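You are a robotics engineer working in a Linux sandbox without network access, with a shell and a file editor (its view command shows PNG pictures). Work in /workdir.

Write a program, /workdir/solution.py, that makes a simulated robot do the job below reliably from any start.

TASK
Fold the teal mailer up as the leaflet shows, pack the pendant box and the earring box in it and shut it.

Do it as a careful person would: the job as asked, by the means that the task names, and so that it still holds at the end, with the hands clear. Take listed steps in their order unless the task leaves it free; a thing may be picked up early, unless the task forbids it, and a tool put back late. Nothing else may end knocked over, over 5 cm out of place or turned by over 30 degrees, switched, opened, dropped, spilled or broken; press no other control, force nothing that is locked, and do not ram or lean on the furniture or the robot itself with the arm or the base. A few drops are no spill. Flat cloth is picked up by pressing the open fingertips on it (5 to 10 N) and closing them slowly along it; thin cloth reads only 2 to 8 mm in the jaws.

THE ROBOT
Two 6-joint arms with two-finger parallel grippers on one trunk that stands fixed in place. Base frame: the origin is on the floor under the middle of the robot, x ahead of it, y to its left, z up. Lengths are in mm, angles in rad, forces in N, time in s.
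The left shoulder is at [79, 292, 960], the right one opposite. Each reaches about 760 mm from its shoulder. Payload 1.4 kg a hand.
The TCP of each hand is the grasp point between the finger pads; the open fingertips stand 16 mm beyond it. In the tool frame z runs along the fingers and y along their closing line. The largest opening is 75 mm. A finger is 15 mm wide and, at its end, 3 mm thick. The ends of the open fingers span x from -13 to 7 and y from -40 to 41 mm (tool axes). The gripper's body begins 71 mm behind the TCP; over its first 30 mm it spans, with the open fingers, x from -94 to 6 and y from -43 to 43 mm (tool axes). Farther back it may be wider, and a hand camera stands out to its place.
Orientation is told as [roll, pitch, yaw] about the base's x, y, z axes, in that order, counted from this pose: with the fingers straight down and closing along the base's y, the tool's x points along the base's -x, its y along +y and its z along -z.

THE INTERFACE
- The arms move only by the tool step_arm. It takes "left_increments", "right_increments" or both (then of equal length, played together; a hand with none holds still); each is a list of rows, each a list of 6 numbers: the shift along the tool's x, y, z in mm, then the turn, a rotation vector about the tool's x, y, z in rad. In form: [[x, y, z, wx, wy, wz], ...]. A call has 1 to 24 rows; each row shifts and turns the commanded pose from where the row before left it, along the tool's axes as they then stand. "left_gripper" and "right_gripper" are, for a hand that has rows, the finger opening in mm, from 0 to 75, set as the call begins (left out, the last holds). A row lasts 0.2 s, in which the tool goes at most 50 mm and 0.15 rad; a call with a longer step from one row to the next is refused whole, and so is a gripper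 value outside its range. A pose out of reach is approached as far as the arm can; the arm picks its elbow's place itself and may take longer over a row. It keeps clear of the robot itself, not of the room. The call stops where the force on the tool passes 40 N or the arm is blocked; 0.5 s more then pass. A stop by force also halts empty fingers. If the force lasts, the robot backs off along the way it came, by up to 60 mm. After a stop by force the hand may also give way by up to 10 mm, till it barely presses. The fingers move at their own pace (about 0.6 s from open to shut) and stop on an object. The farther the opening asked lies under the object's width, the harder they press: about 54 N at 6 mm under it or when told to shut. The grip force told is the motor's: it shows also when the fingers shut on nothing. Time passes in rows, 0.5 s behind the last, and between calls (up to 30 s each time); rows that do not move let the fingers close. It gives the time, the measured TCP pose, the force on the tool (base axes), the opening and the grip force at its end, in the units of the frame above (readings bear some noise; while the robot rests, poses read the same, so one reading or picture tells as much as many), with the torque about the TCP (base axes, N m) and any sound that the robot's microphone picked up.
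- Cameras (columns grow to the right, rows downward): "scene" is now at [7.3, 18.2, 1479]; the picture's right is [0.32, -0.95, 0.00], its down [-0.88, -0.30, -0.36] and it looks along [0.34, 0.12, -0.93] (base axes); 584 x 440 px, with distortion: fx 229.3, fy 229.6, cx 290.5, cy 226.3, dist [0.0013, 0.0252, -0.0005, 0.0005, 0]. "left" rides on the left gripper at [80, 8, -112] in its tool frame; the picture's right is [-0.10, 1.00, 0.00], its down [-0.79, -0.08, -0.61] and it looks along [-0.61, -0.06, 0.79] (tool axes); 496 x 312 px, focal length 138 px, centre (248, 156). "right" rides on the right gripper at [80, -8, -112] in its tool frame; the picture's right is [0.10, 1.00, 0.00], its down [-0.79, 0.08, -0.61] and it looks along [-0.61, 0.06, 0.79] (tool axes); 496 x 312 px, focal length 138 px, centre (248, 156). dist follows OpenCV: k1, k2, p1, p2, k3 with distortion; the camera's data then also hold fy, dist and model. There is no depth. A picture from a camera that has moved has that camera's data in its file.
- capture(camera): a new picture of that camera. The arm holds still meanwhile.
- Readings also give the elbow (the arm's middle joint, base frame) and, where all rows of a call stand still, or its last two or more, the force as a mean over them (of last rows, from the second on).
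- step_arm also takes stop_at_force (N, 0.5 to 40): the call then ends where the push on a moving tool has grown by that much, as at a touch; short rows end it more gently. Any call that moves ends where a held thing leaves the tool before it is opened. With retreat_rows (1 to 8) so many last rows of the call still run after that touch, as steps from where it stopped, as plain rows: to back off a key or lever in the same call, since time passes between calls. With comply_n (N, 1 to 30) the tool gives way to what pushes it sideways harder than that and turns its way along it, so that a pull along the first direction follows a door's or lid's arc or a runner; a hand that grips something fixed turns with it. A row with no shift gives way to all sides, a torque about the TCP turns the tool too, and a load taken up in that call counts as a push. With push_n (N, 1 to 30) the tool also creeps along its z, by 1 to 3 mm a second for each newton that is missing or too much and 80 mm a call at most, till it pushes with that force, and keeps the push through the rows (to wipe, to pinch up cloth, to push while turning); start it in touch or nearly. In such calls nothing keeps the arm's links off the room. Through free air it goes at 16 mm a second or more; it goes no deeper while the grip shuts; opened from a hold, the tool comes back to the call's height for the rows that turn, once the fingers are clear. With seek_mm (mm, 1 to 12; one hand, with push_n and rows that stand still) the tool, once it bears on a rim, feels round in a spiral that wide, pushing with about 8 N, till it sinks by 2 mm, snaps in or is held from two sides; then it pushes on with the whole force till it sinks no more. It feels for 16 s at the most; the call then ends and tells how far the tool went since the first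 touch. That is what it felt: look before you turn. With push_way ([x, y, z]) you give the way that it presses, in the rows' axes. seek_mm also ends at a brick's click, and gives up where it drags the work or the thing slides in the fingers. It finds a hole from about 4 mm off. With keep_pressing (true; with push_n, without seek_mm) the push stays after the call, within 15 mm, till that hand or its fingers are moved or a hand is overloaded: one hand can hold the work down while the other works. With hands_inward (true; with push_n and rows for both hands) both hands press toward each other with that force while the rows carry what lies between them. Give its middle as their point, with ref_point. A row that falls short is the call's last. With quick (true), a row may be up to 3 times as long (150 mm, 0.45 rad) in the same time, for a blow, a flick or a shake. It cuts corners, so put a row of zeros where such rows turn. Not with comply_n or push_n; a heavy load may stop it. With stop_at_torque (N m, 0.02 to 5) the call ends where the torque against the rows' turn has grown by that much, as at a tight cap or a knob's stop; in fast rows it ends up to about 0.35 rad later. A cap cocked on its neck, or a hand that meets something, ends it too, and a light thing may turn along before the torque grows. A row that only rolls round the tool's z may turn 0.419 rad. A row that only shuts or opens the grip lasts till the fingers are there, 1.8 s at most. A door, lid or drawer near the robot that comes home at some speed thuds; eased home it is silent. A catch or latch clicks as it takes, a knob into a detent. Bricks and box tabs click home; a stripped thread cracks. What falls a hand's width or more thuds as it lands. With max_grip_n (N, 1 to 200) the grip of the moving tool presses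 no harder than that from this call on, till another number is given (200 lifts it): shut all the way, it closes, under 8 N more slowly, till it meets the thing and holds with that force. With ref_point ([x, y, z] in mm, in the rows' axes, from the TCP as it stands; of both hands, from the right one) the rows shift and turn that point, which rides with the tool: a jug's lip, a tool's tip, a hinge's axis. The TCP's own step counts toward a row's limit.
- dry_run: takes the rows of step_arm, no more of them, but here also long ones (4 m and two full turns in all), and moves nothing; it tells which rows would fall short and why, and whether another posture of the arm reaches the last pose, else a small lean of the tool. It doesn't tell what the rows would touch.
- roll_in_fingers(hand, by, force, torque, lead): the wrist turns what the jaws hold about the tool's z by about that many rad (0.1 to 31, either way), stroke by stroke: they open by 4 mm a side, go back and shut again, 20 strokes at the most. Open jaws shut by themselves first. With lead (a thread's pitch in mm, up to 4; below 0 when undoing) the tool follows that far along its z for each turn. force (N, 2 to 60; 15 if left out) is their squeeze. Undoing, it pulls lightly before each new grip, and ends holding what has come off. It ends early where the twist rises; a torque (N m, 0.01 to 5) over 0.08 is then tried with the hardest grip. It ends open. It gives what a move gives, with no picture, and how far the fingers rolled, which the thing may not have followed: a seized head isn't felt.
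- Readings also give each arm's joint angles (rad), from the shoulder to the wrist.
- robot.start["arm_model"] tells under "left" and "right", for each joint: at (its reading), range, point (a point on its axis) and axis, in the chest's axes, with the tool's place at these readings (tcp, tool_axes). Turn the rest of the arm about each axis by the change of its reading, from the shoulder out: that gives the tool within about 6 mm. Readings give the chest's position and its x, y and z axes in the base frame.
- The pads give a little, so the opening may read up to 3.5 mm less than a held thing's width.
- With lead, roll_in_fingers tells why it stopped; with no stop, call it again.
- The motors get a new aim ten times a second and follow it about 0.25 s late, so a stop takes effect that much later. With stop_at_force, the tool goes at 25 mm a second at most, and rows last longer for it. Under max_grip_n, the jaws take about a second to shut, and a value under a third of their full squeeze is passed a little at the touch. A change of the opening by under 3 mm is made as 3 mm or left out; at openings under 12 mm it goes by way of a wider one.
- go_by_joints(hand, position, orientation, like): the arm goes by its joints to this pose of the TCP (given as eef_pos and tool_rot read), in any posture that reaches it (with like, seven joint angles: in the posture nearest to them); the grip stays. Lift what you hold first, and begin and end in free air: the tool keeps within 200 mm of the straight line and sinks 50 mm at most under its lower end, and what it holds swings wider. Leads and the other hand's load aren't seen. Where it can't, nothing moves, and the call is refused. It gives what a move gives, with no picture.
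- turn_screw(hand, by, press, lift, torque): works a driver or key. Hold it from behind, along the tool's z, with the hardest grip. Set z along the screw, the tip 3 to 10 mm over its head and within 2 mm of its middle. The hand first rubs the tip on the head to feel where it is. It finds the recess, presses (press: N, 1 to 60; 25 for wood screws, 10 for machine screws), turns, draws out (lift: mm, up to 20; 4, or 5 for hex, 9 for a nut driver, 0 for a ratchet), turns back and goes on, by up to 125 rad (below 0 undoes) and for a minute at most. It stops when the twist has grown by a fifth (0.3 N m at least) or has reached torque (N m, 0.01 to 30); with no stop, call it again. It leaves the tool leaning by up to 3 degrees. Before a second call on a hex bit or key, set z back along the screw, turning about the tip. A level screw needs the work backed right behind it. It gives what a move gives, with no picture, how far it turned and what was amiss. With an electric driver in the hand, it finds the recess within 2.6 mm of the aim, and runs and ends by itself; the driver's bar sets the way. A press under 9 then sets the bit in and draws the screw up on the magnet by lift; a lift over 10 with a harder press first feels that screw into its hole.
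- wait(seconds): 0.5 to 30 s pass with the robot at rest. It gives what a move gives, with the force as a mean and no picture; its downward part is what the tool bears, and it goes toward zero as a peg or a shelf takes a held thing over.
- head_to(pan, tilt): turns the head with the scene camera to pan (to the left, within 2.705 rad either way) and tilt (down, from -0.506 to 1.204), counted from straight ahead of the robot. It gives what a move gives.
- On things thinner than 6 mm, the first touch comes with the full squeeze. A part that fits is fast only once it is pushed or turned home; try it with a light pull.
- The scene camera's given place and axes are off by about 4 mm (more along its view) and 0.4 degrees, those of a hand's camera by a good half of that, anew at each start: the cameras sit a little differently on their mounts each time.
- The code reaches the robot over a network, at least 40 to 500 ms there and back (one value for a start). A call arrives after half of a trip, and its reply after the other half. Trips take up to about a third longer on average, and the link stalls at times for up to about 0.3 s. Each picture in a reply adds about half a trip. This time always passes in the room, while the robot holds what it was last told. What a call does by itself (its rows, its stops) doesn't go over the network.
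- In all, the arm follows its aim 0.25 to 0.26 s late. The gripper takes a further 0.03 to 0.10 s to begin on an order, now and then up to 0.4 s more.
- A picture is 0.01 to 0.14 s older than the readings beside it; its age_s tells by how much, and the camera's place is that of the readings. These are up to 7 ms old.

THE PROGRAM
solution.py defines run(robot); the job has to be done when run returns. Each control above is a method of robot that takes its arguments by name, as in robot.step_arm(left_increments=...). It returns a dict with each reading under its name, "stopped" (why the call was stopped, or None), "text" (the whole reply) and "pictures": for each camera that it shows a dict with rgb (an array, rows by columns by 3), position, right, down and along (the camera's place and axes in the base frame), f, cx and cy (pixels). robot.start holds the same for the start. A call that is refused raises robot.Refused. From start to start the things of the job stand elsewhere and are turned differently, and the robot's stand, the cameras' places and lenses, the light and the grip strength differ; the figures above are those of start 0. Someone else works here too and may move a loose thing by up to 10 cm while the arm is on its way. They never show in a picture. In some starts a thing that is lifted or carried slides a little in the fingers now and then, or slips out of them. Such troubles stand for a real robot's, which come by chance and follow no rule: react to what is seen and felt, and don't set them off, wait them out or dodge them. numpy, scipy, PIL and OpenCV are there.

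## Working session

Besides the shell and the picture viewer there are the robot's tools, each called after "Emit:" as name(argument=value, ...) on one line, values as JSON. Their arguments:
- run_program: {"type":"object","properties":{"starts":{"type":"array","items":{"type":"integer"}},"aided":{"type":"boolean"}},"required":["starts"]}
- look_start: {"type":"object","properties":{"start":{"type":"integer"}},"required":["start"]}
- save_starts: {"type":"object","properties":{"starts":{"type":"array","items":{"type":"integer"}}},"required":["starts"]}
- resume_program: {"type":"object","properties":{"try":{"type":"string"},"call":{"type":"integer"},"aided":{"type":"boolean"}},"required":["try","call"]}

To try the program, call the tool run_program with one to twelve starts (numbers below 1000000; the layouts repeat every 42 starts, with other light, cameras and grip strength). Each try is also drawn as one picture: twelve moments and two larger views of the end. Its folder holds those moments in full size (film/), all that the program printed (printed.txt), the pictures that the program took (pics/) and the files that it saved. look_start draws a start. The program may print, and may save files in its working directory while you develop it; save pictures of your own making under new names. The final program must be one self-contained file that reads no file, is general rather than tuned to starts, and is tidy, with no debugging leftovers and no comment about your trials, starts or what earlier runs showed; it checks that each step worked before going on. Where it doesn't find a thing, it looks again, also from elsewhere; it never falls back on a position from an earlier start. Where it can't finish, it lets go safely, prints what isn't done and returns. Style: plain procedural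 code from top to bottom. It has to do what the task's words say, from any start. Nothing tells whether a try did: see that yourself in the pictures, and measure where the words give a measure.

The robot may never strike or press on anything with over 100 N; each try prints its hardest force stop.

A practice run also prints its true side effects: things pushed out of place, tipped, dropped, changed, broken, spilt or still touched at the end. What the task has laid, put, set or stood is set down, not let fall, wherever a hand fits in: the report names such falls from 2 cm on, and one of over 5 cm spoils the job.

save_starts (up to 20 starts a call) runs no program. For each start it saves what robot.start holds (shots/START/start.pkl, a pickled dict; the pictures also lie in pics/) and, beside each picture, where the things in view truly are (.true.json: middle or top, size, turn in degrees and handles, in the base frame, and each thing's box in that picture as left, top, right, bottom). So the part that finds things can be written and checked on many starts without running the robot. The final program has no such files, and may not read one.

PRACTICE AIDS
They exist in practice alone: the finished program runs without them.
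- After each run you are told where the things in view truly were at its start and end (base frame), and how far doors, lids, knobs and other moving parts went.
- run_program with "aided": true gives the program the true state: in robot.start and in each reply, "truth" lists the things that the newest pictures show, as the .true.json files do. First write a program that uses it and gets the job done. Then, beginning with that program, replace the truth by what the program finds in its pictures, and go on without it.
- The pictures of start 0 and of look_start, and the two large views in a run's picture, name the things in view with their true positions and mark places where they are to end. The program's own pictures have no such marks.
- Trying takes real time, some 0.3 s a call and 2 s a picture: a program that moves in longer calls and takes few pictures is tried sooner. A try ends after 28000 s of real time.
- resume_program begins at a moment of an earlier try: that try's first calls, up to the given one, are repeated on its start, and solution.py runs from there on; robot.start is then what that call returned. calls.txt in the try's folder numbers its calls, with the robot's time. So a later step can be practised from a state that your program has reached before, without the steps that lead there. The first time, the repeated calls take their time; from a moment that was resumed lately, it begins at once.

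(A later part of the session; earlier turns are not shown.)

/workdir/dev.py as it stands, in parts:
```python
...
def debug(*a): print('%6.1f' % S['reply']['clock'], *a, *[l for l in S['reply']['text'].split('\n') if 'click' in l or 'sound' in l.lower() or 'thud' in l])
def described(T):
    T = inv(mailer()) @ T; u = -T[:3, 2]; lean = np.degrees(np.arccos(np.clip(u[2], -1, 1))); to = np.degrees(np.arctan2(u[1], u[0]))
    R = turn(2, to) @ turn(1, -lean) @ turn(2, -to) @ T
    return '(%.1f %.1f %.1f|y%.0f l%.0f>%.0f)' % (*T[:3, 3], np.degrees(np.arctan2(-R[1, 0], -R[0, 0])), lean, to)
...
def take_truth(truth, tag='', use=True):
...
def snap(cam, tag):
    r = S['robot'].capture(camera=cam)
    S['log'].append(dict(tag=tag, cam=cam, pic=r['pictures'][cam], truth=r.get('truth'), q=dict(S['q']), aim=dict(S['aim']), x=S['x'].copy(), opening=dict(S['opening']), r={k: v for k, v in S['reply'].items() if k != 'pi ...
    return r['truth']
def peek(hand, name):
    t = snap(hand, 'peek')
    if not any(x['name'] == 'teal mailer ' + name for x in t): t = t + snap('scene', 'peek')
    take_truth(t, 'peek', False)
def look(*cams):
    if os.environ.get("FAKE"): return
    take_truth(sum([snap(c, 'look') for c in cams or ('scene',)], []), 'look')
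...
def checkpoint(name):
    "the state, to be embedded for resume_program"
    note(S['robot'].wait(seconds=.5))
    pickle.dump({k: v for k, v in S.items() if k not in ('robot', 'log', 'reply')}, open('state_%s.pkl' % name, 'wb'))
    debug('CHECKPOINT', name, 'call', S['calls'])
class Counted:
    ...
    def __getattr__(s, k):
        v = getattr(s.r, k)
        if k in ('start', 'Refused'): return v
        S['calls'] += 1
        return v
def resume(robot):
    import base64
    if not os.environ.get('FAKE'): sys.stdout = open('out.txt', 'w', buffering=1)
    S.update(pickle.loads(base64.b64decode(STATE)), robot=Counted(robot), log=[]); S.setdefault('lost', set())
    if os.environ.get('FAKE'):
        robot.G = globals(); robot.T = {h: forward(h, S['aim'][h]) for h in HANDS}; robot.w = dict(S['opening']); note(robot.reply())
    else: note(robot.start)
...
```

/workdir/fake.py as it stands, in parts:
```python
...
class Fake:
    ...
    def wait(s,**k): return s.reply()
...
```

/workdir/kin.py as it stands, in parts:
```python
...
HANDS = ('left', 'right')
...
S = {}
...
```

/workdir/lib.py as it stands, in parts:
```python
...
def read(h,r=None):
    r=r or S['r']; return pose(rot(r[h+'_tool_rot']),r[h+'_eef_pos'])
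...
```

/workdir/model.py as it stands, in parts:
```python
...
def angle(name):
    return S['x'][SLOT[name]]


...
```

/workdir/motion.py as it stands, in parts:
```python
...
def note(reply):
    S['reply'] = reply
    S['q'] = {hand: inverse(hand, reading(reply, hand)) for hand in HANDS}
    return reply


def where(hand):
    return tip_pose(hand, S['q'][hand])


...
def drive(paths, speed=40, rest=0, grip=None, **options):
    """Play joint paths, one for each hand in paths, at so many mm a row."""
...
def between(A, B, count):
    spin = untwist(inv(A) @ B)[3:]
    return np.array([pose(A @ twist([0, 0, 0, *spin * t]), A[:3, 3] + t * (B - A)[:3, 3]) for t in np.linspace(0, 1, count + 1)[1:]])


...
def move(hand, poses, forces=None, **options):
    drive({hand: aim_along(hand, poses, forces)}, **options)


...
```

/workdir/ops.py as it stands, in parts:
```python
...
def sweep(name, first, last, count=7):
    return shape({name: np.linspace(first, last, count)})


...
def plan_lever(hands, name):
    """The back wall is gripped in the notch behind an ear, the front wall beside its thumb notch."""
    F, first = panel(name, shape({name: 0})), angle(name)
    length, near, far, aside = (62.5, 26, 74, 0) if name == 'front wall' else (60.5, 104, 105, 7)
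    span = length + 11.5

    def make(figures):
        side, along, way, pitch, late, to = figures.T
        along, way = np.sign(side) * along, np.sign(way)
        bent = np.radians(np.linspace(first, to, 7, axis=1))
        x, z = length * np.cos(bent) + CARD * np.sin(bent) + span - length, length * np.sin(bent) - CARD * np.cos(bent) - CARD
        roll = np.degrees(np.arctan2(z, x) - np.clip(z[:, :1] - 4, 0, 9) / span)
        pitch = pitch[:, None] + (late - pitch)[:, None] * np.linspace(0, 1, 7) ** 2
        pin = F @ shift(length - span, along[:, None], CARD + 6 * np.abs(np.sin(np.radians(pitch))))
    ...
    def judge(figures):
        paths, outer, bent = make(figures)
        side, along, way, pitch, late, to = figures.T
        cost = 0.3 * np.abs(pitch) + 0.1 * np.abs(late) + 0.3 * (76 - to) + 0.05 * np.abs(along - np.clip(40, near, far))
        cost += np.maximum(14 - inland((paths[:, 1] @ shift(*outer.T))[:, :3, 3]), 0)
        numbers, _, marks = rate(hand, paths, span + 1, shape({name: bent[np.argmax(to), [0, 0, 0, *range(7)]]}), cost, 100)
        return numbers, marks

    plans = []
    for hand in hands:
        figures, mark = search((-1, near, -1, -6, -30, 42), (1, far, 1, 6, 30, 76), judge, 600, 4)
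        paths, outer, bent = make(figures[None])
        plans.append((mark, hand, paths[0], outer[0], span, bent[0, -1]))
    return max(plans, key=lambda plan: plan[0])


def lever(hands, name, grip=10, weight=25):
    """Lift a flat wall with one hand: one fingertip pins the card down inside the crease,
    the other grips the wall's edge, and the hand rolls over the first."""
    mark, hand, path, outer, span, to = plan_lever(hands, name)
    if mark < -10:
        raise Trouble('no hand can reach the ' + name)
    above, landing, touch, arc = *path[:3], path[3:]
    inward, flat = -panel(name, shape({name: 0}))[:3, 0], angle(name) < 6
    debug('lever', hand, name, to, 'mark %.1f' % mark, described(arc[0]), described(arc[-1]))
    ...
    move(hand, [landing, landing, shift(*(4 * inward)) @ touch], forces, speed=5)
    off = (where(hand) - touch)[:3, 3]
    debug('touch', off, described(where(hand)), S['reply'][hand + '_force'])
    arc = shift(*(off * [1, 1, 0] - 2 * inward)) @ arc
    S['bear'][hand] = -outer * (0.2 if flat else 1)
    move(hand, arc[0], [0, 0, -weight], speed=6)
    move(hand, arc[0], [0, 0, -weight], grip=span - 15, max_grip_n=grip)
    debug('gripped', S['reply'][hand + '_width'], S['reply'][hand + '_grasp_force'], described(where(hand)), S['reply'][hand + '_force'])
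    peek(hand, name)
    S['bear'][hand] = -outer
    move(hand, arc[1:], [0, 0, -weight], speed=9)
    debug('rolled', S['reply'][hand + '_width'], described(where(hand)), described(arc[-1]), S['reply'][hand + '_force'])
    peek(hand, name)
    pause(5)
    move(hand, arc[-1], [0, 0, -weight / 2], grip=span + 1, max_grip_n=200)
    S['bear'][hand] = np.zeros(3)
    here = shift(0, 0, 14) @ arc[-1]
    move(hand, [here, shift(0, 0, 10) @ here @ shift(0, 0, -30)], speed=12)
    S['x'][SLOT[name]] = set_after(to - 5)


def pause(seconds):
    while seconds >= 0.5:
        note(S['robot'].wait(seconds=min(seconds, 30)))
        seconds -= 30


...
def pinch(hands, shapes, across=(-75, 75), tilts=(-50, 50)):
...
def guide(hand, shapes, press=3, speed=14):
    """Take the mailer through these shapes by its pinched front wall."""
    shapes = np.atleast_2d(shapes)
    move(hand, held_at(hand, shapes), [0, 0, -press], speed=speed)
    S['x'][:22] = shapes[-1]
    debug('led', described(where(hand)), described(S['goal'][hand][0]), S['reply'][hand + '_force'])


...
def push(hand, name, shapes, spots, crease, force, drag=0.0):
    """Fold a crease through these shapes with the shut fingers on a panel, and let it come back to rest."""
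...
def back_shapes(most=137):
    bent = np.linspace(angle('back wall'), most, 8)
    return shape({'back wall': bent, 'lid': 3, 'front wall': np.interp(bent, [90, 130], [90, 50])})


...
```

```bash
cd /workdir && cat mk.sh out.sh embed.py fake.py logpics.py; ls runs | tail -8; ls runs/036_start15; cat runs/036_start15/out.txt | cut -c1-220 | head -60
```

```text
#!/bin/bash
# usage: mk.sh files...   (concatenated into solution.py, local imports dropped)
cd /workdir; cat "$@" | grep -v '^from \(kin\|model\|motion\|ops\|dev\|vision\|steps\) import' > solution.py; python3 -m py_compile solution.py
#!/bin/bash
cd /workdir; R=$(ls -d runs/* | tail -1); echo $R; sed 's/ ?.*//' $R/out.txt | cut -c1-${1:-220}
"embed.py RUN name -> state.py"
import sys,base64,glob,pickle
r=glob.glob('/workdir/runs/%s*'%sys.argv[1].zfill(3))[0]
b=open('%s/state_%s.pkl'%(r,sys.argv[2]),'rb').read()
open('/workdir/state.py','w').write('STATE = %r\n'%base64.b64encode(b))
print(r.split('/')[-1],'call',pickle.loads(b)['calls'])
"ideal dummy robot: runs solution.py offline"
import sys,runpy,os,json,time
import util
from kin import *
class Fake:
    class Refused(Exception): pass
    def __init__(s,n):
        s.start=util.start(n);s.start['truth']=list(util.truth(n).values())
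        s.T={h:reading(s.start,h) for h in HANDS};s.n=0;s.t=0;s.w={h:75 for h in HANDS}
    def reply(s):
        r=dict(stopped=None,text='',clock=s.t)
        for h in HANDS:
            T=s.T[h]
            G=s.G['S']
            if np.any(G['goal'][h][1]) if 'goal' in G else False: T=forward(h,s.G['joints_for'](h,G['goal'][h][0]))
            r[h+'_eef_pos']=T[:3,3]*1;r[h+'_tool_rot']=Rotation.from_matrix((T@DOWN)[:3,:3]).as_euler('xyz');r[h+'_force']=[0,0,0];r[h+'_width']=max(2.6,s.w[h]);r[h+'_grasp_force']=0;r[h+'_ft_torque']=[0,0,0]
        return r
    def step_arm(s,**k):
        s.n+=1;s.t+=.7
        for i in range(max(len(k.get(h+'_increments',[])) for h in HANDS)):
            s.t+=.2
            for h in HANDS:
                if h+'_increments' in k:
                    r=k[h+'_increments'][i];s.T[h]=s.T[h]@twist(r);s.w[h]=k.get(h+'_gripper',s.w[h])
                    assert np.linalg.norm(r[:3])<50 and np.linalg.norm(r[3:])<.15,r
        return s.reply()
    def wait(s,**k): return s.reply()
    def capture(s,camera): return dict(pictures=s.start['pictures'],truth=s.start['truth'])
f=Fake(int(sys.argv[1]));os.chdir('/workdir/tmp');os.environ['FAKE']='1'
f.G={};exec(compile(open('/workdir/solution.py').read(),'solution.py','exec'),f.G);t=time.time();f.G['run'](f);print('calls',f.n,'cpu',round(time.time()-t))
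"logpics.py t0 t1 [cams] : pictures of the last run between two times"
import pickle,cv2,numpy as np,sys,glob,os
if os.path.exists('tmp/a.png'): os.remove('tmp/a.png')
L=pickle.load(open(sorted(glob.glob('runs/*'))[-1]+'/log.pkl','rb'))
ims=[]
for e in L:
    if float(sys.argv[1])<=e['r']['clock']<=float(sys.argv[2]) and (len(sys.argv)<4 or e['cam'] in sys.argv[3]):
        if os.environ.get('V'): print(e['r']['clock'],e['cam'],[(''.join(w[0] for w in t['name'][12:].split()),t.get('now'),t.get('centre',[0]*3)[2]) for t in e['truth'] if t['name'].startswith('teal')])
        im=cv2.resize(np.ascontiguousarray(e['pic']['rgb'][...,::-1]),(496,312));im=(255*(im/255.)**.75).astype(np.uint8)
        cv2.putText(im,'%s %.1f'%(e['cam'],e['r']['clock']),(3,14),0,.5,(0,255,255),1);ims.append(im)
c=2 if len(ims)<5 else 3
while len(ims)%c: ims.append(ims[0]*0)
cv2.imwrite('tmp/a.png',np.vstack([np.hstack(ims[k:k+c]) for k in range(0,len(ims),c)]))
030_start15
031_start15
032_start15
033_start15
034_start15
035_start15
036_start15
037_start15
calls.txt
film
film.png
log.pkl
out.txt
pics
printed.txt
solution.py
state_a.pkl
state_b.pkl
  85.8 lever left front wall 75 mark 10.3 (-40.4 -76.4 7.1|y0 l7>115) (-40.4 -58.0 30.3|y0 l57>91)
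  91.4 touch [-1.5  3.7 -1.4] (-42.9 -73.1 8.2|y1 l3>140) [2.3, -2.6, -1.5]
  98.5 gripped 73.0 7.8 (-42.7 -74.1 5.3|y0 l6>118) [-1.6, 1.7, 22.4]
 101.1 rolled 59.4 (-40.5 -55.9 23.3|y1 l53>92) (-42.8 -56.9 30.3|y0 l57>91) [-5.2, -6.4, 25.2]
 101.1 TRUTH peek ([415.0, 86.0, 741.0], -15.0, 0) fw 70.0 lbe 0.7 low 0.9 row 0.5 ?tf,llw,riw,rlw
 119.9 TRUTH look ([418.0, 91.0, 742.0], -16.0, 0) fw 39.5 lbe 0.7 ?tf,rwt,riw,rlw
 121.2 CHECKPOINT a call 62
 121.2 pinch left front wall mark 7.8 skew 0 opening 32 (44.9 -81.6 26.3|y-16 l58>-129)
 131.3 pinched 2.1 (45.4 -80.9 27.2|y-16 l58>-129) [-1.1, 3.9, -0.5]
 131.3 TRUTH peek ([421.0, 87.0, 743.0], -16.0, 1) fw 38.5 lbe 0.7 ?l,tf,llw,rlw
 133.0 led (39.6 -62.2 34.5|y-5 l37>-149) (44.9 -64.9 38.2|y-6 l38>-152) [1.4, -2.0, 1.5]
 135.2 led (38.7 -24.4 85.1|y3 l32>168) (44.9 -30.9 91.4|y3 l34>165) [3.2, -1.5, -0.2]
 135.2 TRUTH peek ([418.0, 116.0, 777.0], -15.0, 18) fw 79.3 bw 8.1 l 6.6 lbe 0.7 rbe 0.5 row 0.6 ?tf,liw,llw,rlw
 137.1 led (37.9 20.1 109.9|y11 l41>142) (44.9 13.1 119.0|y10 l44>140) [0.8, -1.2, 0.0]
 137.1 TRUTH peek ([425.0, 147.0, 801.0], -14.0, 25) fw 93.8 bw 9.4 l 8.3 lbe 0.7 rbe 0.5 row 0.6 ?tf,liw,llw,rlw
 139.0 led (41.4 71.6 121.7|y13 l44>141) (44.9 57.6 133.7|y11 l48>136) [-3.8, -1.2, 1.0]
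 139.0 TRUTH peek ([443.0, 195.0, 812.0], -13.0, 28) fw 94.8 bw 9.4 l 8.3 lbe 0.7 rbe 0.5 row 0.6 ?tf,liw,llw,rlw
 140.7 led (36.8 110.0 122.5|y10 l39>145) (44.9 99.4 134.3|y9 l43>142) [-3.9, -1.2, 1.3]
 140.7 TRUTH peek ([451.0, 238.0, 813.0], -15.0, 27) fw 89.3 bw 8.4 l 7.8 lbe 0.7 rbe 0.5 row 0.6 ?tf,liw,llw,rlw
 171.4 TRUTH peek ([450.0, 240.0, 812.0], -14.0, 27) fw 89.4 bw 8.4 l 7.8 lbe 0.6 rbe 0.5 row 0.5 ?tf,liw,llw,rlw
 202.1 TRUTH peek ([450.0, 241.0, 812.0], -14.0, 27) fw 89.4 bw 8.4 l 7.8 lbe 0.6 row 0.5 ?tf,liw,llw,rlw
 232.7 TRUTH peek ([450.0, 242.0, 812.0], -14.0, 27) fw 89.4 bw 8.4 l 7.8 lbe 0.6 row 0.5 ?tf,liw,llw,rlw
 235.8 led (38.9 -20.7 109.8|y-1 l31>179) (44.9 -22.6 112.1|y-0 l32>-180) [-1.5, 1.4, -0.1]
 235.8 TRUTH peek ([426.0, 133.0, 801.0], -17.0, 19) fw 70.3 bw 4.7 l 4.3 lbe 0.6 row 0.5 ?tf,liw,llw,rlw
 237.7 led (37.3 -51.6 39.7|y-0 l31>179) (44.9 -51.5 40.5|y-0 l32>-180) [-0.2, 0.0, 1.6]
 237.7 TRUTH peek ([417.0, 107.0, 746.0], -16.0, 3) fw 87.5 bw 2.1 lbe 0.6 rbe 1.5 row 1.2 ?tf,liw,llw,rlw
 237.7 TRUTH look ([418.0, 107.0, 746.0], -16.0, 3) fw 87.5 bw 2.2 lbe 0.6 rbe 1.4 row 1.0 rlw 1.4 ?tf,liw,llw
 239.2 CHECKPOINT b call 92
 269.8 TRUTH look ([418.0, 106.0, 745.0], -16.0, 2) fw 87.9 bw 1.9 lbe 0.6 rbe 1.4 row 1.0 rlw 1.3 ?tf,liw,llw,rfe
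```

View /workdir/start0/pics/000_scene.png

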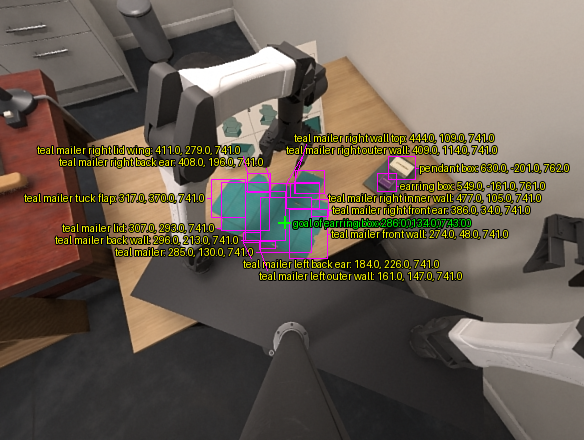

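```bash
cd /workdir && python3 embed.py 36 a && cat > x1.py <<'EOF'
from dev import *
def job(robot):
    resume(robot)
    for k in range(3):
        if angle('back wall') > 28: break
        lever(['left'], 'back wall')
        look('left', 'right', 'scene')
    checkpoint('a')
    shapes = back_shapes()
    pinch(['right'], np.vstack([sweep('front wall', max(angle('front wall'), 60), 90, 3), shapes[-3:]]))
    guide('right', sweep('front wall', angle('front wall'), 90, 4)[1:])
    look('left', 'right', 'scene')
    checkpoint('b')
    push('left', 'lid', back_shapes(), ((18, -65), (35, 65)), 'back wall', 1.4, drag=15)
    look('left', 'right', 'scene')
    checkpoint('c')
EOF
./mk.sh kin.py model.py motion.py ops.py dev.py state.py x1.py && time python3 fake.py 15 | cut -c1-200
```

```text
036_start15 call 62
   0.0 lever left back wall 68.78147738744943 mark 7.9 (-104.8 76.0 1.6|y-0 l2>89) (-104.8 57.4 30.6|y2 l57>-85)
   5.1 touch [-1.1 -3.8 -0. ] (-104.8 72.2 4.1|y0 l6>90) [0, 0, 0]
   7.9 gripped 57.0 0 (-104.8 74.0 1.6|y-0 l2>89) [0, 0, 0]
   7.9 TRUTH peek ([446.0, 45.0, 741.0], -75.0, 0)  ?fw,bw,l,tf,llw,rfe,rbe,row,rwt,riw,rlw
  11.6 rolled 57.0 (-104.8 55.4 30.6|y2 l57>-85) (-104.8 55.4 30.6|y2 l57>-85) [0, 0, 0]
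  11.6 TRUTH peek ([446.0, 45.0, 741.0], -75.0, 0)  ?fw,bw,l,tf,llw,rfe,rbe,row,rwt,riw,rlw
  15.2 CHECKPOINT a call 76
  15.2 pinch right mark -1.4 skew 0 (-35.8 -78.2 23.5|y10 l53>-64)
  23.9 pinched 2.6 (-35.8 -78.2 23.5|y10 l53>-64) [0, 0, 0]
  23.9 TRUTH peek ([446.0, 45.0, 741.0], -75.0, 0)  ?fw,bw,l,tf,llw,rfe,rbe,row,rwt,riw,rlw
  26.6 led (-35.8 -51.5 36.1|y0 l21>-0) (-35.8 -51.5 36.1|y-0 l21>-0) [0, 0, 0]
  26.6 CHECKPOINT b call 85
  26.6 push left lid mark 1.1 (-63.9 127.1 46.8|y103 l58>106) (-63.9 72.2 80.3|y91 l46>107) (-63.9 -0.3 52.4|y83 l50>82)
  33.7 pushed 64.13560638934935 (-63.9 92.9 74.3|y94 l49>108) (-63.9 92.9 74.3|y94 l49>108)
  33.7 TRUTH peek ([446.0, 45.0, 741.0], -75.0, 0)  ?fw,bw,l,tf,llw,rfe,rbe,row,rwt,riw,rlw
  35.8 pushed 107.85424255573975 (-63.9 30.6 75.6|y86 l45>98) (-63.9 30.6 75.6|y86 l45>98)
  35.8 TRUTH peek ([446.0, 45.0, 741.0], -75.0, 0)  ?fw,bw,l,tf,llw,rfe,rbe,row,rwt,riw,rlw
  37.3 pushed 137.0 (-63.9 -0.3 52.4|y83 l50>82) (-63.9 -0.3 52.4|y83 l50>82)
  37.3 TRUTH peek ([446.0, 45.0, 741.0], -75.0, 0)  ?fw,bw,l,tf,llw,rfe,rbe,row,rwt,riw,rlw
  40.7 TRUTH peek ([446.0, 45.0, 741.0], -75.0, 0)  ?fw,bw,l,tf,llw,rfe,rbe,row,rwt,riw,rlw
  40.7 CHECKPOINT c call 102
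calls 21 cpu 5
real	0m5.377s
user	0m5.092s
sys	0m0.315s
```

Emit:
resume_program(try="036_start15", call=62, aided=true)

```text
start 15: the program ran to its end; ended at 142 s after 11 calls; force stops 0; side effects: parcel left side is still touched; picture: runs/038_start15/film.png
truly, at the start (base frame, mm): teal mailer middle [446.0, 45.0, 741.0], turned -75.0 degrees; pendant box middle [646.0, -106.0, 762.0], turned -159.0 degrees; teal mailer inside top [450.0, 46.0, 743.0], turned -75.0 degrees; earring box middle [674.0, -192.0, 761.0], turned -159.0 degrees; teal mailer left inner wall middle [398.0, 233.0, 741.0], turned to -0.0 degrees (shut 90.0, open 0.0); mailer leaflet middle [601.0, 436.0, 873.0], turned -47.0 degrees; teal mailer left wall top middle [406.0, 200.0, 741.0], turned to -0.0 degrees (shut 90.0, open 0.0); teal mailer left outer wall middle [415.0, 166.0, 741.0], turned to -0.0 degrees (shut 90.0, open 0.0); teal mailer left front ear middle [339.0, 133.0, 741.0], turned to -0.0 degrees (shut 90.0, open 0.0); teal mailer left back ear middle [497.0, 175.0, 741.0], turned to 0.0 degrees (shut 90.0, open 0.0)
truly, at the end (base frame, mm): teal mailer middle [411.0, 92.0, 745.0], turned -16.0 degrees; pendant box middle [646.0, -106.0, 762.0], turned -159.0 degrees; teal mailer inside top [412.0, 96.0, 747.0], turned -16.0 degrees; earring box middle [674.0, -192.0, 761.0], turned -159.0 degrees; teal mailer left back ear middle [326.0, 201.0, 747.0], turned to 0.7 degrees (shut 90.0, open 0.0); teal mailer left outer wall middle [291.0, 126.0, 744.0], turned to -5.7 degrees (shut 90.0, open 0.0); teal mailer left wall top middle [258.0, 136.0, 742.0], turned to 2.6 degrees (shut 90.0, open 0.0); teal mailer left inner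 wall middle [225.0, 145.0, 741.0], turned to 2.0 degrees (shut 90.0, open 0.0); teal mailer back wall middle [434.0, 172.0, 745.0], turned to -0.1 degrees (shut 90.0, open 0.0); teal mailer left front ear middle [283.0, 51.0, 766.0], turned to 0.3 degrees (shut 90.0, open 0.0); teal mailer left lid wing middle [356.0, 279.0, 747.0], turned to 0.4 degrees (shut 90.0, open 0.0); teal mailer front wall middle [391.0, 19.0, 765.0], turned to 39.3 degrees (shut 90.0, open 0.0); teal mailer lid middle [457.0, 250.0, 745.0], turned to -0.2 degrees (shut 90.0, open 0.0); teal mailer right back ear middle [542.0, 139.0, 743.0], turned to 0.3 degrees (shut 90.0, open 0.0); teal mailer tuck flap middle [478.0, 325.0, 744.0], turned to 0.3 degrees (shut 90.0, open 0.0); teal mailer right outer wall middle [531.0, 57.0, 743.0], turned to 0.4 degrees (shut 90.0, open 0.0)
truly, parts that move: teal mailer left inner wall turns from 90 (shut) to 0 (open) degrees: -0 at the start, -0 to 2 on the way, 2 at the end; teal mailer left wall top turns from 90 (shut) to 0 (open) degrees: -0 at the start, -0 to 2.6 on the way, 2.6 at the end; teal mailer left outer wall turns from 90 (shut) to 0 (open) degrees: -0 at the start, -5.7 to 0.5 on the way, -5.7 at the end; teal mailer left front ear turns from 90 (shut) to 0 (open) degrees: -0 at the start, -0 to 0.3 on the way, 0.3 at the end; teal mailer left back ear turns from 90 (shut) to 0 (open) degrees: 0 at the start, 0 to 0.7 on the way, 0.7 at the end; teal mailer front wall turns from 90 (shut) to 0 (open) degrees: 39.5 at the start, 39.3 to 39.5 on the way, 39.3 at the end; teal mailer back wall turns from 90 (shut) to 0 (open) degrees: 0.1 at the start, -0.1 to 0.3 on the way, -0.1 at the end; teal mailer right front ear turns from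 90 (shut) to 0 (open) degrees: 0.1 at the start, 0.1 to 0.1 on the way, 0.1 at the end
```

```bash
cd /workdir && ./out.sh 200
```

```text
runs/038_start15
 121.2 lever left back wall 68.78147738744943 mark 7.9 (-104.8 76.0 1.6|y-0 l2>89) (-104.8 57.4 30.6|y2 l57>-85)
 127.5 touch [ 0.3 -9.   0.8] (-102.1 67.6 4.9|y-0 l8>96) [-0.9, 2.2, 2.0]
 134.9 gripped 73.3 9.0 (-100.6 69.7 -0.3|y1 l2>110) [-4.2, 1.9, 20.2]
 134.9 TRUTH peek ([419.0, 86.0, 742.0], -15.0, 0) fw 39.5
 138.6 rolled 56.2 (-100.0 44.1 22.6|y1 l54>-85) (-102.1 50.8 30.6|y2 l57>-85) [-3.2, 0.1, 32.3]
 138.6 TRUTH peek ([420.0, 85.0, 742.0], -15.0, 0) fw 39.4 l -0.5 lbe 0.7 low 0.5
 142.0 stopped: None ['left hand out of reach, approached as far as the arm can: row 2 (row 2: joint 4 at its end (1 is at the shoulder); short by 27.0 mm and 0.122 rad)']
Traceback (most recent call last):
  File "solution.py", line 950, in run
    try: job(robot)
         ~~~^^^^^^^
  File "solution.py", line 959, in job
    lever(['left'], 'back wall')
    ~~~~~^^^^^^^^^^^^^^^^^^^^^^^
  File "solution.py", line 713, in lever
    move(hand, arc[-1], [0, 0, -weight / 2], grip=span + 1, max_grip_n=200)
    ~~~~^^^^^^^^^^^^^^^^^^^^^^^^^^^^^^^^^^^^^^^^^^^^^^^^^^^^^^^^^^^^^^^^^^^
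  File "solution.py", line 408, in move
    drive({hand: aim_along(hand, poses, forces)}, **options)
    ~~~~~^^^^^^^^^^^^^^^^^^^^^^^^^^^^^^^^^^^^^^^^^^^^^^^^^^^
  File "solution.py", line 372, in drive
    raise Trouble('a hand met something' if reply['stopped'] else 'a pose was out of reach')
<run_path>.Trouble: a pose was out of reach
```

```bash
cd /workdir && python3 logpics.py 0 1000 && ls runs/038_start15/film
```

```text
00_120s.png
01_120s.png
02_128s.png
03_128s.png
04_128s.png
05_135s.png
06_135s.png
07_142s.png
08_142s.png
09_142s.png
10_142s.png
11_142s.png
```

View /workdir/tmp/a.png

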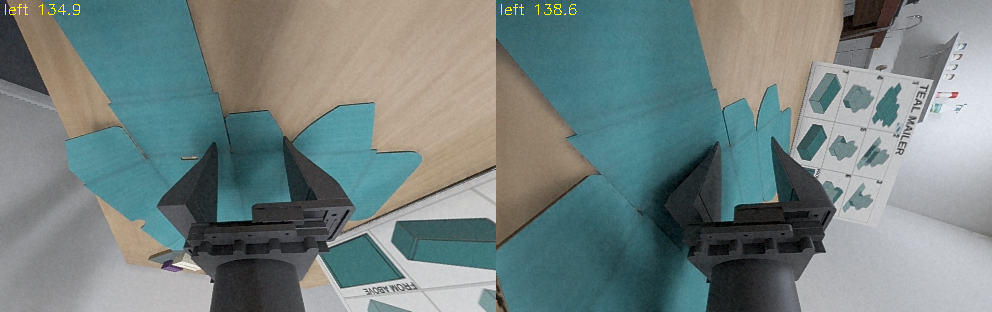

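View /workdir/runs/038_start15/film.png

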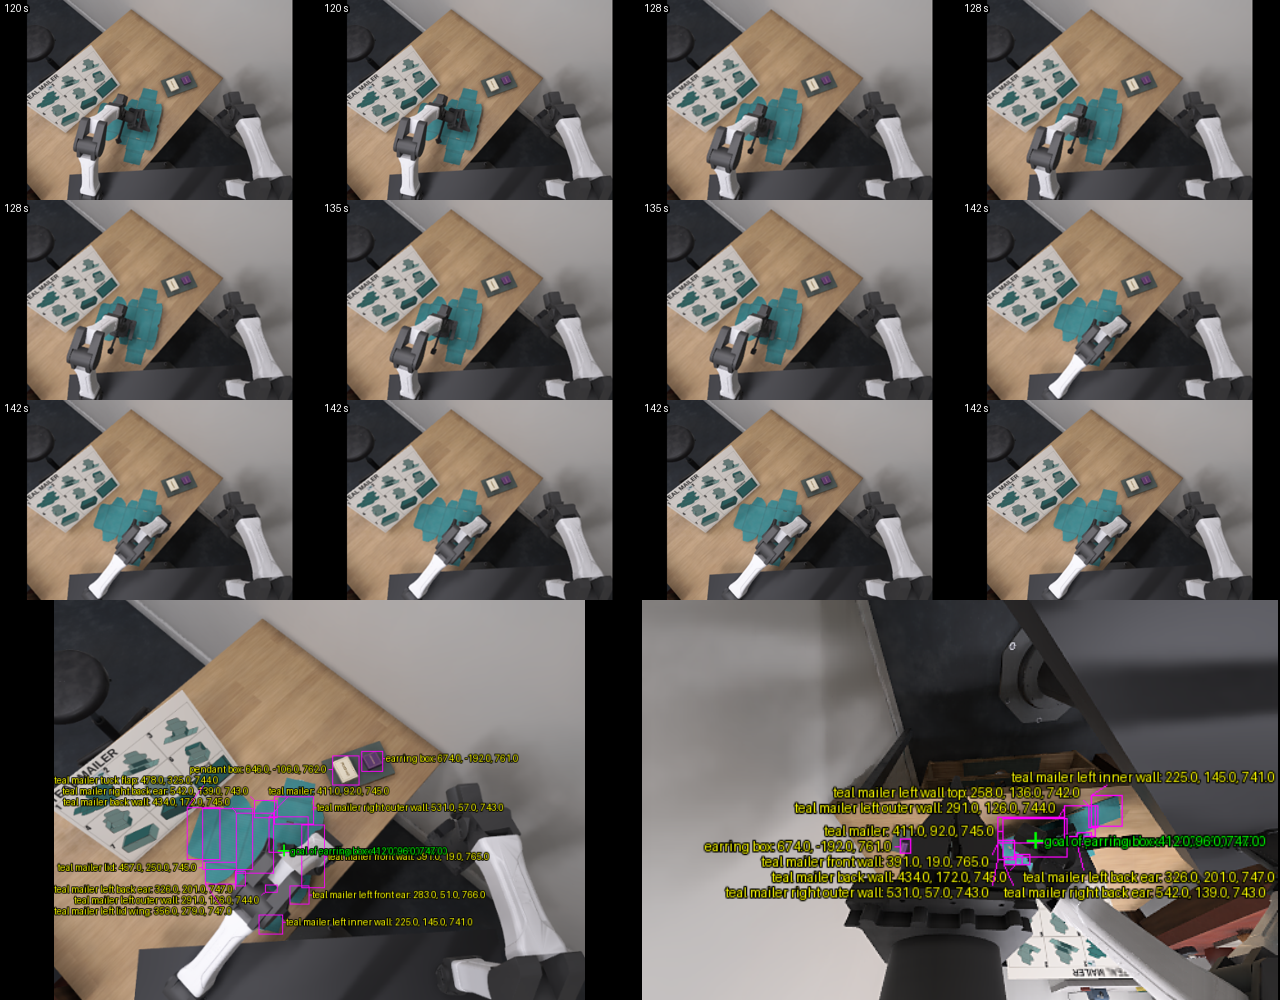

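```bash
cd /workdir && cat runs/038_start15/calls.txt | tail -14 | cut -c1-250; cat > tmp/z.py <<'EOF'
import pickle,cv2,numpy as np,sys,glob
L=pickle.load(open(sorted(glob.glob('runs/*'))[-1]+'/log.pkl','rb'))
k=int(sys.argv[1]); x0,y0,x1,y1=map(int,sys.argv[2:6]); s=int(sys.argv[6])
im=L[k]['pic']['rgb'][y0:y1,x0:x1,::-1]
im=cv2.resize(np.ascontiguousarray(im),None,fx=s,fy=s,interpolation=cv2.INTER_CUBIC)
cv2.imwrite('tmp/a.png',(255*(im/255.)**.7).astype(np.uint8))
EOF
python3 tmp/z.py 0 190 85 350 185 6
```

```text
60 120.0 s capture
61 120.1 s capture
62 121.2 s wait
63 124.0 s step_arm
64 124.8 s step_arm
65 125.5 s step_arm
66 127.5 s step_arm
67 129.3 s step_arm
68 134.9 s step_arm
69 134.9 s capture
70 138.6 s step_arm
71 138.6 s capture
72 141.0 s wait
73 142.0 s step_arm
```

View /workdir/tmp/a.png

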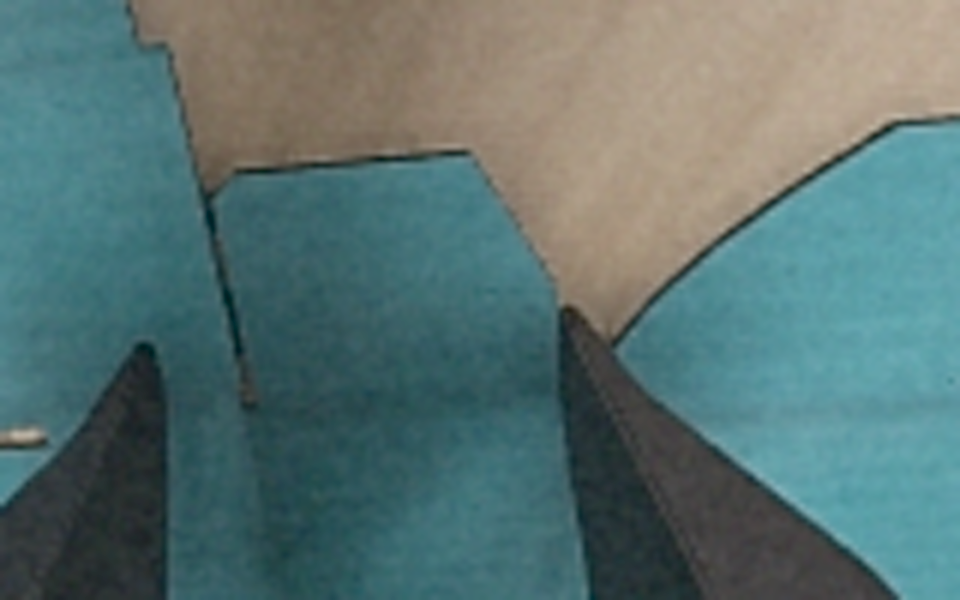

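```bash
cd /workdir && python3 - <<'EOF'
import re
s=open('dev.py').read()
s=s.replace("""        S['calls'] += 1
        return v
""","""        def call(**a):
            S['calls'] += 1
            r = v(**a)
            if not os.environ.get('FAKE'):
                with open('texts.txt', 'a') as f: print('##', S['calls'], k, {n: len(x) if 'increm' in n else x for n, x in a.items()}, '\\n' + r['text'], file=f)
            return r
        return call
""")
open('dev.py','w').write(s)
s=open('ops.py').read()
s=s.replace("""    move(hand, arc[1:], [0, 0, -weight], speed=9)
    debug('rolled'""","""    for T in [*between(arc[0], arc[1], 3), *between(arc[1], arc[2], 2), *arc[3:]]:
        move(hand, T, [0, 0, -weight], speed=9)
        debug('step', S['reply'][hand + '_width'], S['reply'][hand + '_grasp_force'], described(where(hand)), S['reply'][hand + '_force'])
        take_truth(snap(hand, 'peek') + snap('right', 'peek'), 'peek', False)
    debug('rolled'""")
open('ops.py','w').write(s)
EOF
cat > x1.py <<'EOF'
from dev import *
def job(robot):
    resume(robot)
    lever(['left'], 'back wall', grip=14)
    look('left', 'right', 'scene')
    checkpoint('a')
EOF
./mk.sh kin.py model.py motion.py ops.py dev.py state.py x1.py; grep -n "lever\|touch\|gripped\|rolled\|TRUTH" runs/035_start15/out.txt | cut -c1-150 | sed -n 6,16p
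```

```text
25:  48.5 lever left front wall 70 mark 9.8 (-30.9 -77.0 1.6|y0 l2>-81) (-30.9 -57.1 31.5|y-1 l59>88)
26:  54.8 touch [ 0.4 -1.1  0.5] (-30.2 -78.1 4.7|y1 l5>-90) [0.7, -6.6, 7.5]
27:  62.6 gripped 70.6 8.6 (-28.7 -81.1 0.1|y0 l2>-90) [-2.5, 1.6, 23.9]
28:  65.8 rolled 56.5 (-24.6 -57.6 22.3|y0 l55>90) (-30.3 -60.1 31.5|y-1 l59>88) [-3.6, -4.5, 24.1]
29:  65.8 TRUTH peek ([413.0, 75.0, 742.0], -15.0, 0) fw 18.0 low 0.8 row 0.5 ?tf,lbe,llw,rlw
30:  84.6 TRUTH look ([413.0, 80.0, 742.0], -15.0, 0) fw 18.0 lbe 0.7 ?tf,llw,riw,rlw
```

Emit:
resume_program(try="036_start15", call=62, aided=true)

```text
start 15: the program ran to its end; ended at 150 s after 37 calls; force stops 0; side effects: parcel left side is still touched; picture: runs/039_start15/film.png
truly, at the start (base frame, mm): teal mailer middle [446.0, 45.0, 741.0], turned -75.0 degrees; pendant box middle [646.0, -106.0, 762.0], turned -159.0 degrees; teal mailer inside top [450.0, 46.0, 743.0], turned -75.0 degrees; earring box middle [674.0, -192.0, 761.0], turned -159.0 degrees; teal mailer left inner wall middle [398.0, 233.0, 741.0], turned to -0.0 degrees (shut 90.0, open 0.0); mailer leaflet middle [601.0, 436.0, 873.0], turned -47.0 degrees; teal mailer left wall top middle [406.0, 200.0, 741.0], turned to -0.0 degrees (shut 90.0, open 0.0); teal mailer left outer wall middle [415.0, 166.0, 741.0], turned to -0.0 degrees (shut 90.0, open 0.0); teal mailer left front ear middle [339.0, 133.0, 741.0], turned to -0.0 degrees (shut 90.0, open 0.0); teal mailer left back ear middle [497.0, 175.0, 741.0], turned to 0.0 degrees (shut 90.0, open 0.0)
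truly, at the end (base frame, mm): teal mailer middle [410.0, 91.0, 745.0], turned -15.0 degrees; pendant box middle [646.0, -106.0, 762.0], turned -159.0 degrees; teal mailer inside top [411.0, 95.0, 746.0], turned -15.0 degrees; earring box middle [674.0, -192.0, 761.0], turned -159.0 degrees; teal mailer left back ear middle [323.0, 199.0, 752.0], turned to 0.4 degrees (shut 90.0, open 0.0); teal mailer left outer wall middle [290.0, 124.0, 744.0], turned to -4.8 degrees (shut 90.0, open 0.0); teal mailer left wall top middle [256.0, 133.0, 742.0], turned to 2.3 degrees (shut 90.0, open 0.0); teal mailer back wall middle [432.0, 170.0, 750.0], turned to 10.7 degrees (shut 90.0, open 0.0); teal mailer left lid wing middle [352.0, 275.0, 766.0], turned to 0.3 degrees (shut 90.0, open 0.0); teal mailer left inner wall middle [223.0, 142.0, 741.0], turned to 1.6 degrees (shut 90.0, open 0.0); teal mailer left front ear middle [282.0, 49.0, 765.0], turned to 0.3 degrees (shut 90.0, open 0.0); teal mailer lid middle [454.0, 247.0, 765.0], turned to -1.1 degrees (shut 90.0, open 0.0); teal mailer front wall middle [390.0, 18.0, 764.0], turned to 39.3 degrees (shut 90.0, open 0.0); teal mailer tuck flap middle [474.0, 321.0, 778.0], turned to 0.3 degrees (shut 90.0, open 0.0); teal mailer right back ear middle [540.0, 139.0, 748.0], turned to 0.3 degrees (shut 90.0, open 0.0); teal mailer right outer wall middle [531.0, 57.0, 743.0], turned to 0.4 degrees (shut 90.0, open 0.0)
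truly, parts that move: teal mailer left inner wall turns from 90 (shut) to 0 (open) degrees: -0 at the start, -0 to 1.6 on the way, 1.6 at the end; teal mailer left wall top turns from 90 (shut) to 0 (open) degrees: -0 at the start, -0 to 2.3 on the way, 2.3 at the end; teal mailer left outer wall turns from 90 (shut) to 0 (open) degrees: -0 at the start, -4.8 to 0.4 on the way, -4.8 at the end; teal mailer left front ear turns from 90 (shut) to 0 (open) degrees: -0 at the start, -0 to 0.3 on the way, 0.3 at the end; teal mailer left back ear turns from 90 (shut) to 0 (open) degrees: 0 at the start, 0 to 7.4 on the way, 0.4 at the end; teal mailer front wall turns from 90 (shut) to 0 (open) degrees: 39.5 at the start, 39.3 to 39.5 on the way, 39.3 at the end; teal mailer back wall turns from 90 (shut) to 0 (open) degrees: 0.1 at the start, 0 to 32.7 on the way, 10.7 at the end; teal mailer right front ear turns from 90 (shut) to 0 (open) degrees: 0.1 at the start, 0.1 to 0.1 on the way, 0.1 at the end
```

```bash
cd /workdir && ./out.sh 200; grep -A22 "wait" $(ls -d runs/* | tail -1)/texts.txt | head -30 | cut -c1-200
```

```text
runs/039_start15
 121.2 lever left back wall 68.78147738744943 mark 7.9 (-104.8 76.0 1.6|y-0 l2>89) (-104.8 57.4 30.6|y2 l57>-85)
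 127.6 touch [-1.  -9.7  1. ] (-103.1 66.6 5.1|y-0 l8>95) [-2.4, 1.6, 2.4]
 135.0 gripped 73.1 8.8 (-101.6 68.5 -0.3|y1 l2>109) [-3.1, 0.9, 21.1]
 135.0 TRUTH peek ([420.0, 85.0, 742.0], -15.0, 0) fw 39.5
 136.6 step 73.0 16.4 (-101.3 68.1 1.7|y0 l1>-123) [-5.2, 2.3, 18.4]
 136.6 TRUTH peek ([420.0, 85.0, 742.0], -15.0, 0) fw 39.5 bw 3.1 lbe 0.5
 137.5 step 72.6 15.5 (-101.1 67.1 3.5|y0 l4>-100) [-4.1, 2.8, 21.1]
 137.5 TRUTH peek ([420.0, 85.0, 742.0], -15.0, 0) fw 39.5 bw 6.8 lbe 1.1
 138.5 step 72.5 13.4 (-101.2 66.7 5.0|y0 l6>-92) [-4.2, 3.1, 22.6]
 138.5 TRUTH peek ([420.0, 85.0, 742.0], -15.0, 0) fw 39.5 bw 10.2 lbe 2.6
 139.7 step 72.2 11.4 (-101.3 65.3 8.3|y0 l11>-92) [-3.6, 3.8, 25.2]
 139.7 TRUTH peek ([420.0, 85.0, 742.0], -15.0, 0) fw 39.5 bw 15.7 lbe 5.3
 140.9 step 71.5 9.0 (-101.3 63.6 11.3|y0 l15>-90) [-3.3, 5.1, 25.3]
 140.9 TRUTH peek ([420.0, 85.0, 742.0], -15.0, 0) fw 39.5 bw 20.9 lbe 5.8
 142.8 step 70.1 9.1 (-101.3 59.0 16.4|y0 l25>-88) [-3.8, 4.1, 28.7]
 142.8 TRUTH peek ([420.0, 84.0, 742.0], -15.0, 0) fw 39.5 bw 32.7 lbe 7.4
 144.7 step 55.8 0.1 (-100.9 54.5 17.8|y1 l35>-88) [-2.0, 2.8, 24.5]
 144.7 TRUTH peek ([420.0, 83.0, 742.0], -15.0, 0) fw 39.4 bw 9.7 l -1.1
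 146.1 step 55.5 0.1 (-100.5 50.2 20.2|y0 l44>-87) [-2.5, 5.9, 28.3]
 146.1 TRUTH peek ([420.0, 83.0, 742.0], -15.0, 0) fw 39.4 bw 9.8 l -1.1
 147.5 step 55.0 0.0 (-100.6 46.0 22.6|y1 l55>-86) [-3.6, 5.4, 29.0]
 147.5 TRUTH peek ([420.0, 84.0, 742.0], -15.0, 0) fw 39.4 bw 9.8 l -1.1
 147.5 rolled 55.0 (-100.6 46.0 22.6|y1 l55>-86) (-103.1 49.8 30.6|y2 l57>-85) [-3.6, 5.4, 29.0]
 147.5 TRUTH peek ([420.0, 84.0, 742.0], -15.0, 0) fw 39.4 bw 9.8 l -1.1
 149.5 stopped: None ['left hand out of reach, approached as far as the arm can: row 2 (row 2: joint 4 at its end (1 is at the shoulder); short by 27.0 mm and 0.14 rad)']
Traceback (most recent call last):
  File "solution.py", line 958, in run
    try: job(robot)
         ~~~^^^^^^^
  File "solution.py", line 965, in job
    lever(['left'], 'back wall', grip=14)
    ~~~~~^^^^^^^^^^^^^^^^^^^^^^^^^^^^^^^^
  File "solution.py", line 716, in lever
    move(hand, arc[-1], [0, 0, -weight / 2], grip=span + 1, max_grip_n=200)
    ~~~~^^^^^^^^^^^^^^^^^^^^^^^^^^^^^^^^^^^^^^^^^^^^^^^^^^^^^^^^^^^^^^^^^^^
  File "solution.py", line 408, in move
    drive({hand: aim_along(hand, poses, forces)}, **options)
    ~~~~~^^^^^^^^^^^^^^^^^^^^^^^^^^^^^^^^^^^^^^^^^^^^^^^^^^^
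  File "solution.py", line 372, in drive
    raise Trouble('a hand met something' if reply['stopped'] else 'a pose was out of reach')
<run_path>.Trouble: a pose was out of reach
## 98 wait {'seconds': 5} 
clock: 148.5
left_eef_pos: [342.4, 155.4, 788.0]
left_tool_rot: [1.018, 0.113, -0.267]
left_force: [-0.9, 2.8, 4.0]
left_mean force: [-4.41, 5.79, 28.32]
left_ft_torque: [-0.1, 0.13, 0.06]
left_width: 57.1
left_grasp_force: 0.0
left_joint angles: [0.782, 1.147, 0.0, 1.271, 1.457, 2.361, 0.77]
left_elbow: [245.2, 116.1, 1069.0]
right_eef_pos: [299.9, -312.4, 983.6]
right_tool_rot: [-0.051, -0.058, 0.669]
right_force: [0.7, 0.2, -0.3]
right_mean force: [0.26, -0.79, 0.61]
right_ft_torque: [0.02, 0.02, -0.01]
right_width: 0.0
right_grasp_force: 42.1
right_joint angles: [0.059, -0.061, 0.0, 1.864, 1.262, 1.58, -0.607]
right_elbow: [64.0, -299.8, 1223.9]
chest position: [-0.1, -0.2, 960.1]
chest axes: [[1.0, 0.0, 0.0], [0.0, 1.0, 0.0], [0.0, 0.0, 1.0]]
stops so far: 1
```

```bash
cd /workdir && grep -v "right_\|chest\|elbow" runs/039_start15/texts.txt | tail -52 | cut -c1-260
```

```text
left_eef_pos: [340.6, 160.5, 779.8]
left_tool_rot: [0.807, 0.096, -0.281]
left_force: [-2.5, 5.9, 28.3]
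left_ft_torque: [-0.19, 0.39, -0.09]
left_width: 55.5
left_grasp_force: 0.1
left_joint angles: [0.733, 0.974, 0.0, 1.489, 1.176, 2.239, 0.586]
left joints allow a turn about the tool's z of: [2.793, -1.222]
## 92 capture {'camera': 'left'} 
taken
## 93 capture {'camera': 'right'} 
taken
## 94 step_arm {'left_increments': 3} 
clock: 147.5
left_eef_pos: [341.1, 153.0, 781.8]
left_tool_rot: [0.993, 0.111, -0.264]
left_force: [-3.6, 5.4, 29.0]
left_ft_torque: [-0.13, 0.19, -0.25]
left_width: 55.0
left_grasp_force: 0.0
left_joint angles: [0.784, 1.15, 0.0, 1.274, 1.431, 2.342, 0.759]
left joints allow a turn about the tool's z of: [3.142, -1.047]
## 95 capture {'camera': 'left'} 
taken
## 96 capture {'camera': 'right'} 
taken
## 97 capture {'camera': 'left'} 
taken
## 98 wait {'seconds': 5} 
clock: 148.5
left_eef_pos: [342.4, 155.4, 788.0]
left_tool_rot: [1.018, 0.113, -0.267]
left_force: [-0.9, 2.8, 4.0]
left_mean force: [-4.41, 5.79, 28.32]
left_ft_torque: [-0.1, 0.13, 0.06]
left_width: 57.1
left_grasp_force: 0.0
left_joint angles: [0.782, 1.147, 0.0, 1.271, 1.457, 2.361, 0.77]
stops so far: 1
stopped (left hand): the arm was blocked (hand on something outside); the commanded pose is now the measured one
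## 99 step_arm {'max_grip_n': 200, 'left_gripper': 73.0, 'left_increments': 2} 
clock: 149.5
left_eef_pos: [338.4, 165.3, 802.1]
left_tool_rot: [1.07, 0.18, -0.284]
left_force: [1.3, -2.0, -1.1]
left_ft_torque: [-0.06, 0.1, 0.04]
left_width: 73.1
left_grasp_force: 0.0
left_joint angles: [0.782, 1.143, 0.0, 1.285, 1.522, 2.389, 0.756]
left hand out of reach, approached as far as the arm can: row 2 (row 2: joint 4 at its end (1 is at the shoulder); short by 27.0 mm and 0.14 rad)
left joints allow a turn about the tool's z of: [2.793, -1.222]
stops so far: 1
```

```bash
cd /workdir
python3 - <<'EOF'
s=open('ops.py').read()
a=s.index("    for T in [*between(arc[0], arc[1], 3)"); b=s.index("    debug('rolled'")
s=s[:a]+"    move(hand, arc[1:], [0, 0, -weight], speed=9, rest=4)\n"+s[b:]
s=s.replace("""    peek(hand, name)
    pause(5)
    move(hand, arc[-1], [0, 0, -weight / 2]""","""    peek(hand, name)
    move(hand, arc[-1], [0, 0, -weight / 2]""")
s=s.replace("def lever(hands, name, grip=10, weight=25):","def lever(hands, name, grip=14, weight=25):")
s=s.replace("cost = 0.3 * np.abs(pitch) + 0.1 * np.abs(late) + 0.3 * (76 - to)","cost = 0.3 * np.abs(pitch) + 0.1 * np.abs(late) + 0.3 * (most - to)")
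s=s.replace("    span = length + 11.5\n","    span, most = length + 11.5, 48 if first < 6 else 82\n")
s=s.replace("(1, far, 1, 6, 30, 76)","(1, far, 1, 6, 30, most)")
s=s.replace("""def pause(seconds):
    while seconds >= 0.5:
        note(S['robot'].wait(seconds=min(seconds, 30)))
        seconds -= 30
""","""def pause(seconds):
    drive({hand: S['aim'][hand] for hand in HANDS}, rest=int(5 * seconds))
""")
open('ops.py','w').write(s)
EOF
cat > x1.py <<'EOF'
from dev import *
def job(robot):
    resume(robot)
    for k in range(4):
        if angle('back wall') > 36: break
        lever(['left'], 'back wall')
        look('left', 'right', 'scene')
    checkpoint('a')
    shapes = back_shapes()
    pinch(['right'], np.vstack([sweep('front wall', max(angle('front wall'), 60), 90, 3), shapes[-3:]]))
    guide('right', sweep('front wall', angle('front wall'), 90, 4)[1:])
    look('left', 'right', 'scene')
    checkpoint('b')
    push('left', 'lid', back_shapes(), ((18, -65), (35, 65)), 'back wall', 1.4, drag=15)
    look('left', 'right', 'scene')
    checkpoint('c')
EOF
./mk.sh kin.py model.py motion.py ops.py dev.py state.py x1.py && time python3 fake.py 15 | cut -c1-150 | grep -v TRUTH
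```

```text
   0.0 lever left back wall 47.887623831716 mark 13.5 (-104.5 76.0 1.6|y-0 l2>87) (-104.5 66.6 24.2|y-0 l39>-90)
   5.1 touch [-1.1 -3.8 -0. ] (-104.5 72.2 4.1|y0 l6>89) [0, 0, 0]
   7.9 gripped 57.0 0 (-104.5 74.0 1.6|y-0 l2>87) [0, 0, 0]
  11.4 rolled 57.0 (-104.5 64.6 24.2|y-0 l39>-90) (-104.5 64.6 24.2|y-0 l39>-90) [0, 0, 0]
  14.8 lever left back wall 78.38436091152188 mark 5.8 (-104.1 75.3 7.7|y-0 l7>-95) (-104.1 56.1 30.0|y1 l59>-89)
  18.9 touch [-1.1 -3.8  0. ] (-104.2 71.0 10.2|y-0 l4>-100) [0, 0, 0]
  21.7 gripped 57.0 0 (-104.1 73.3 7.7|y-0 l7>-95) [0, 0, 0]
  25.6 rolled 57.0 (-104.1 54.1 30.0|y1 l59>-89) (-104.1 54.1 30.0|y1 l59>-89) [0, 0, 0]
  29.2 CHECKPOINT a call 87
  29.2 pinch right mark -1.6 skew 2 (-38.0 -77.9 22.5|y9 l51>-64)
  37.9 pinched 2.6 (-38.0 -76.6 24.0|y9 l51>-64) [0, 0, 0]
  40.4 led (-38.0 -51.5 35.2|y-0 l20>0) (-38.0 -51.5 35.2|y0 l20>0) [0, 0, 0]
  40.4 CHECKPOINT b call 96
  40.4 push left lid mark 13.2 (-65.0 119.5 59.2|y9 l80>113) (-65.0 65.4 83.1|y11 l68>123) (-65.0 -0.9 54.0|y-41 l54>111)
  46.7 pushed 69.00564017655753 (-65.0 84.9 79.6|y15 l72>122) (-65.0 84.9 79.6|y15 l72>122)
  48.8 pushed 109.80225607062302 (-65.0 27.6 76.3|y-8 l62>120) (-65.0 27.6 76.3|y-8 l62>120)
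  50.5 pushed 137.0 (-65.0 -0.9 54.0|y-41 l54>111) (-65.0 -0.9 54.0|y-41 l54>111)
  60.7 CHECKPOINT c call 114
calls 31 cpu 6
real	0m6.040s
user	0m5.838s
sys	0m0.287s
```

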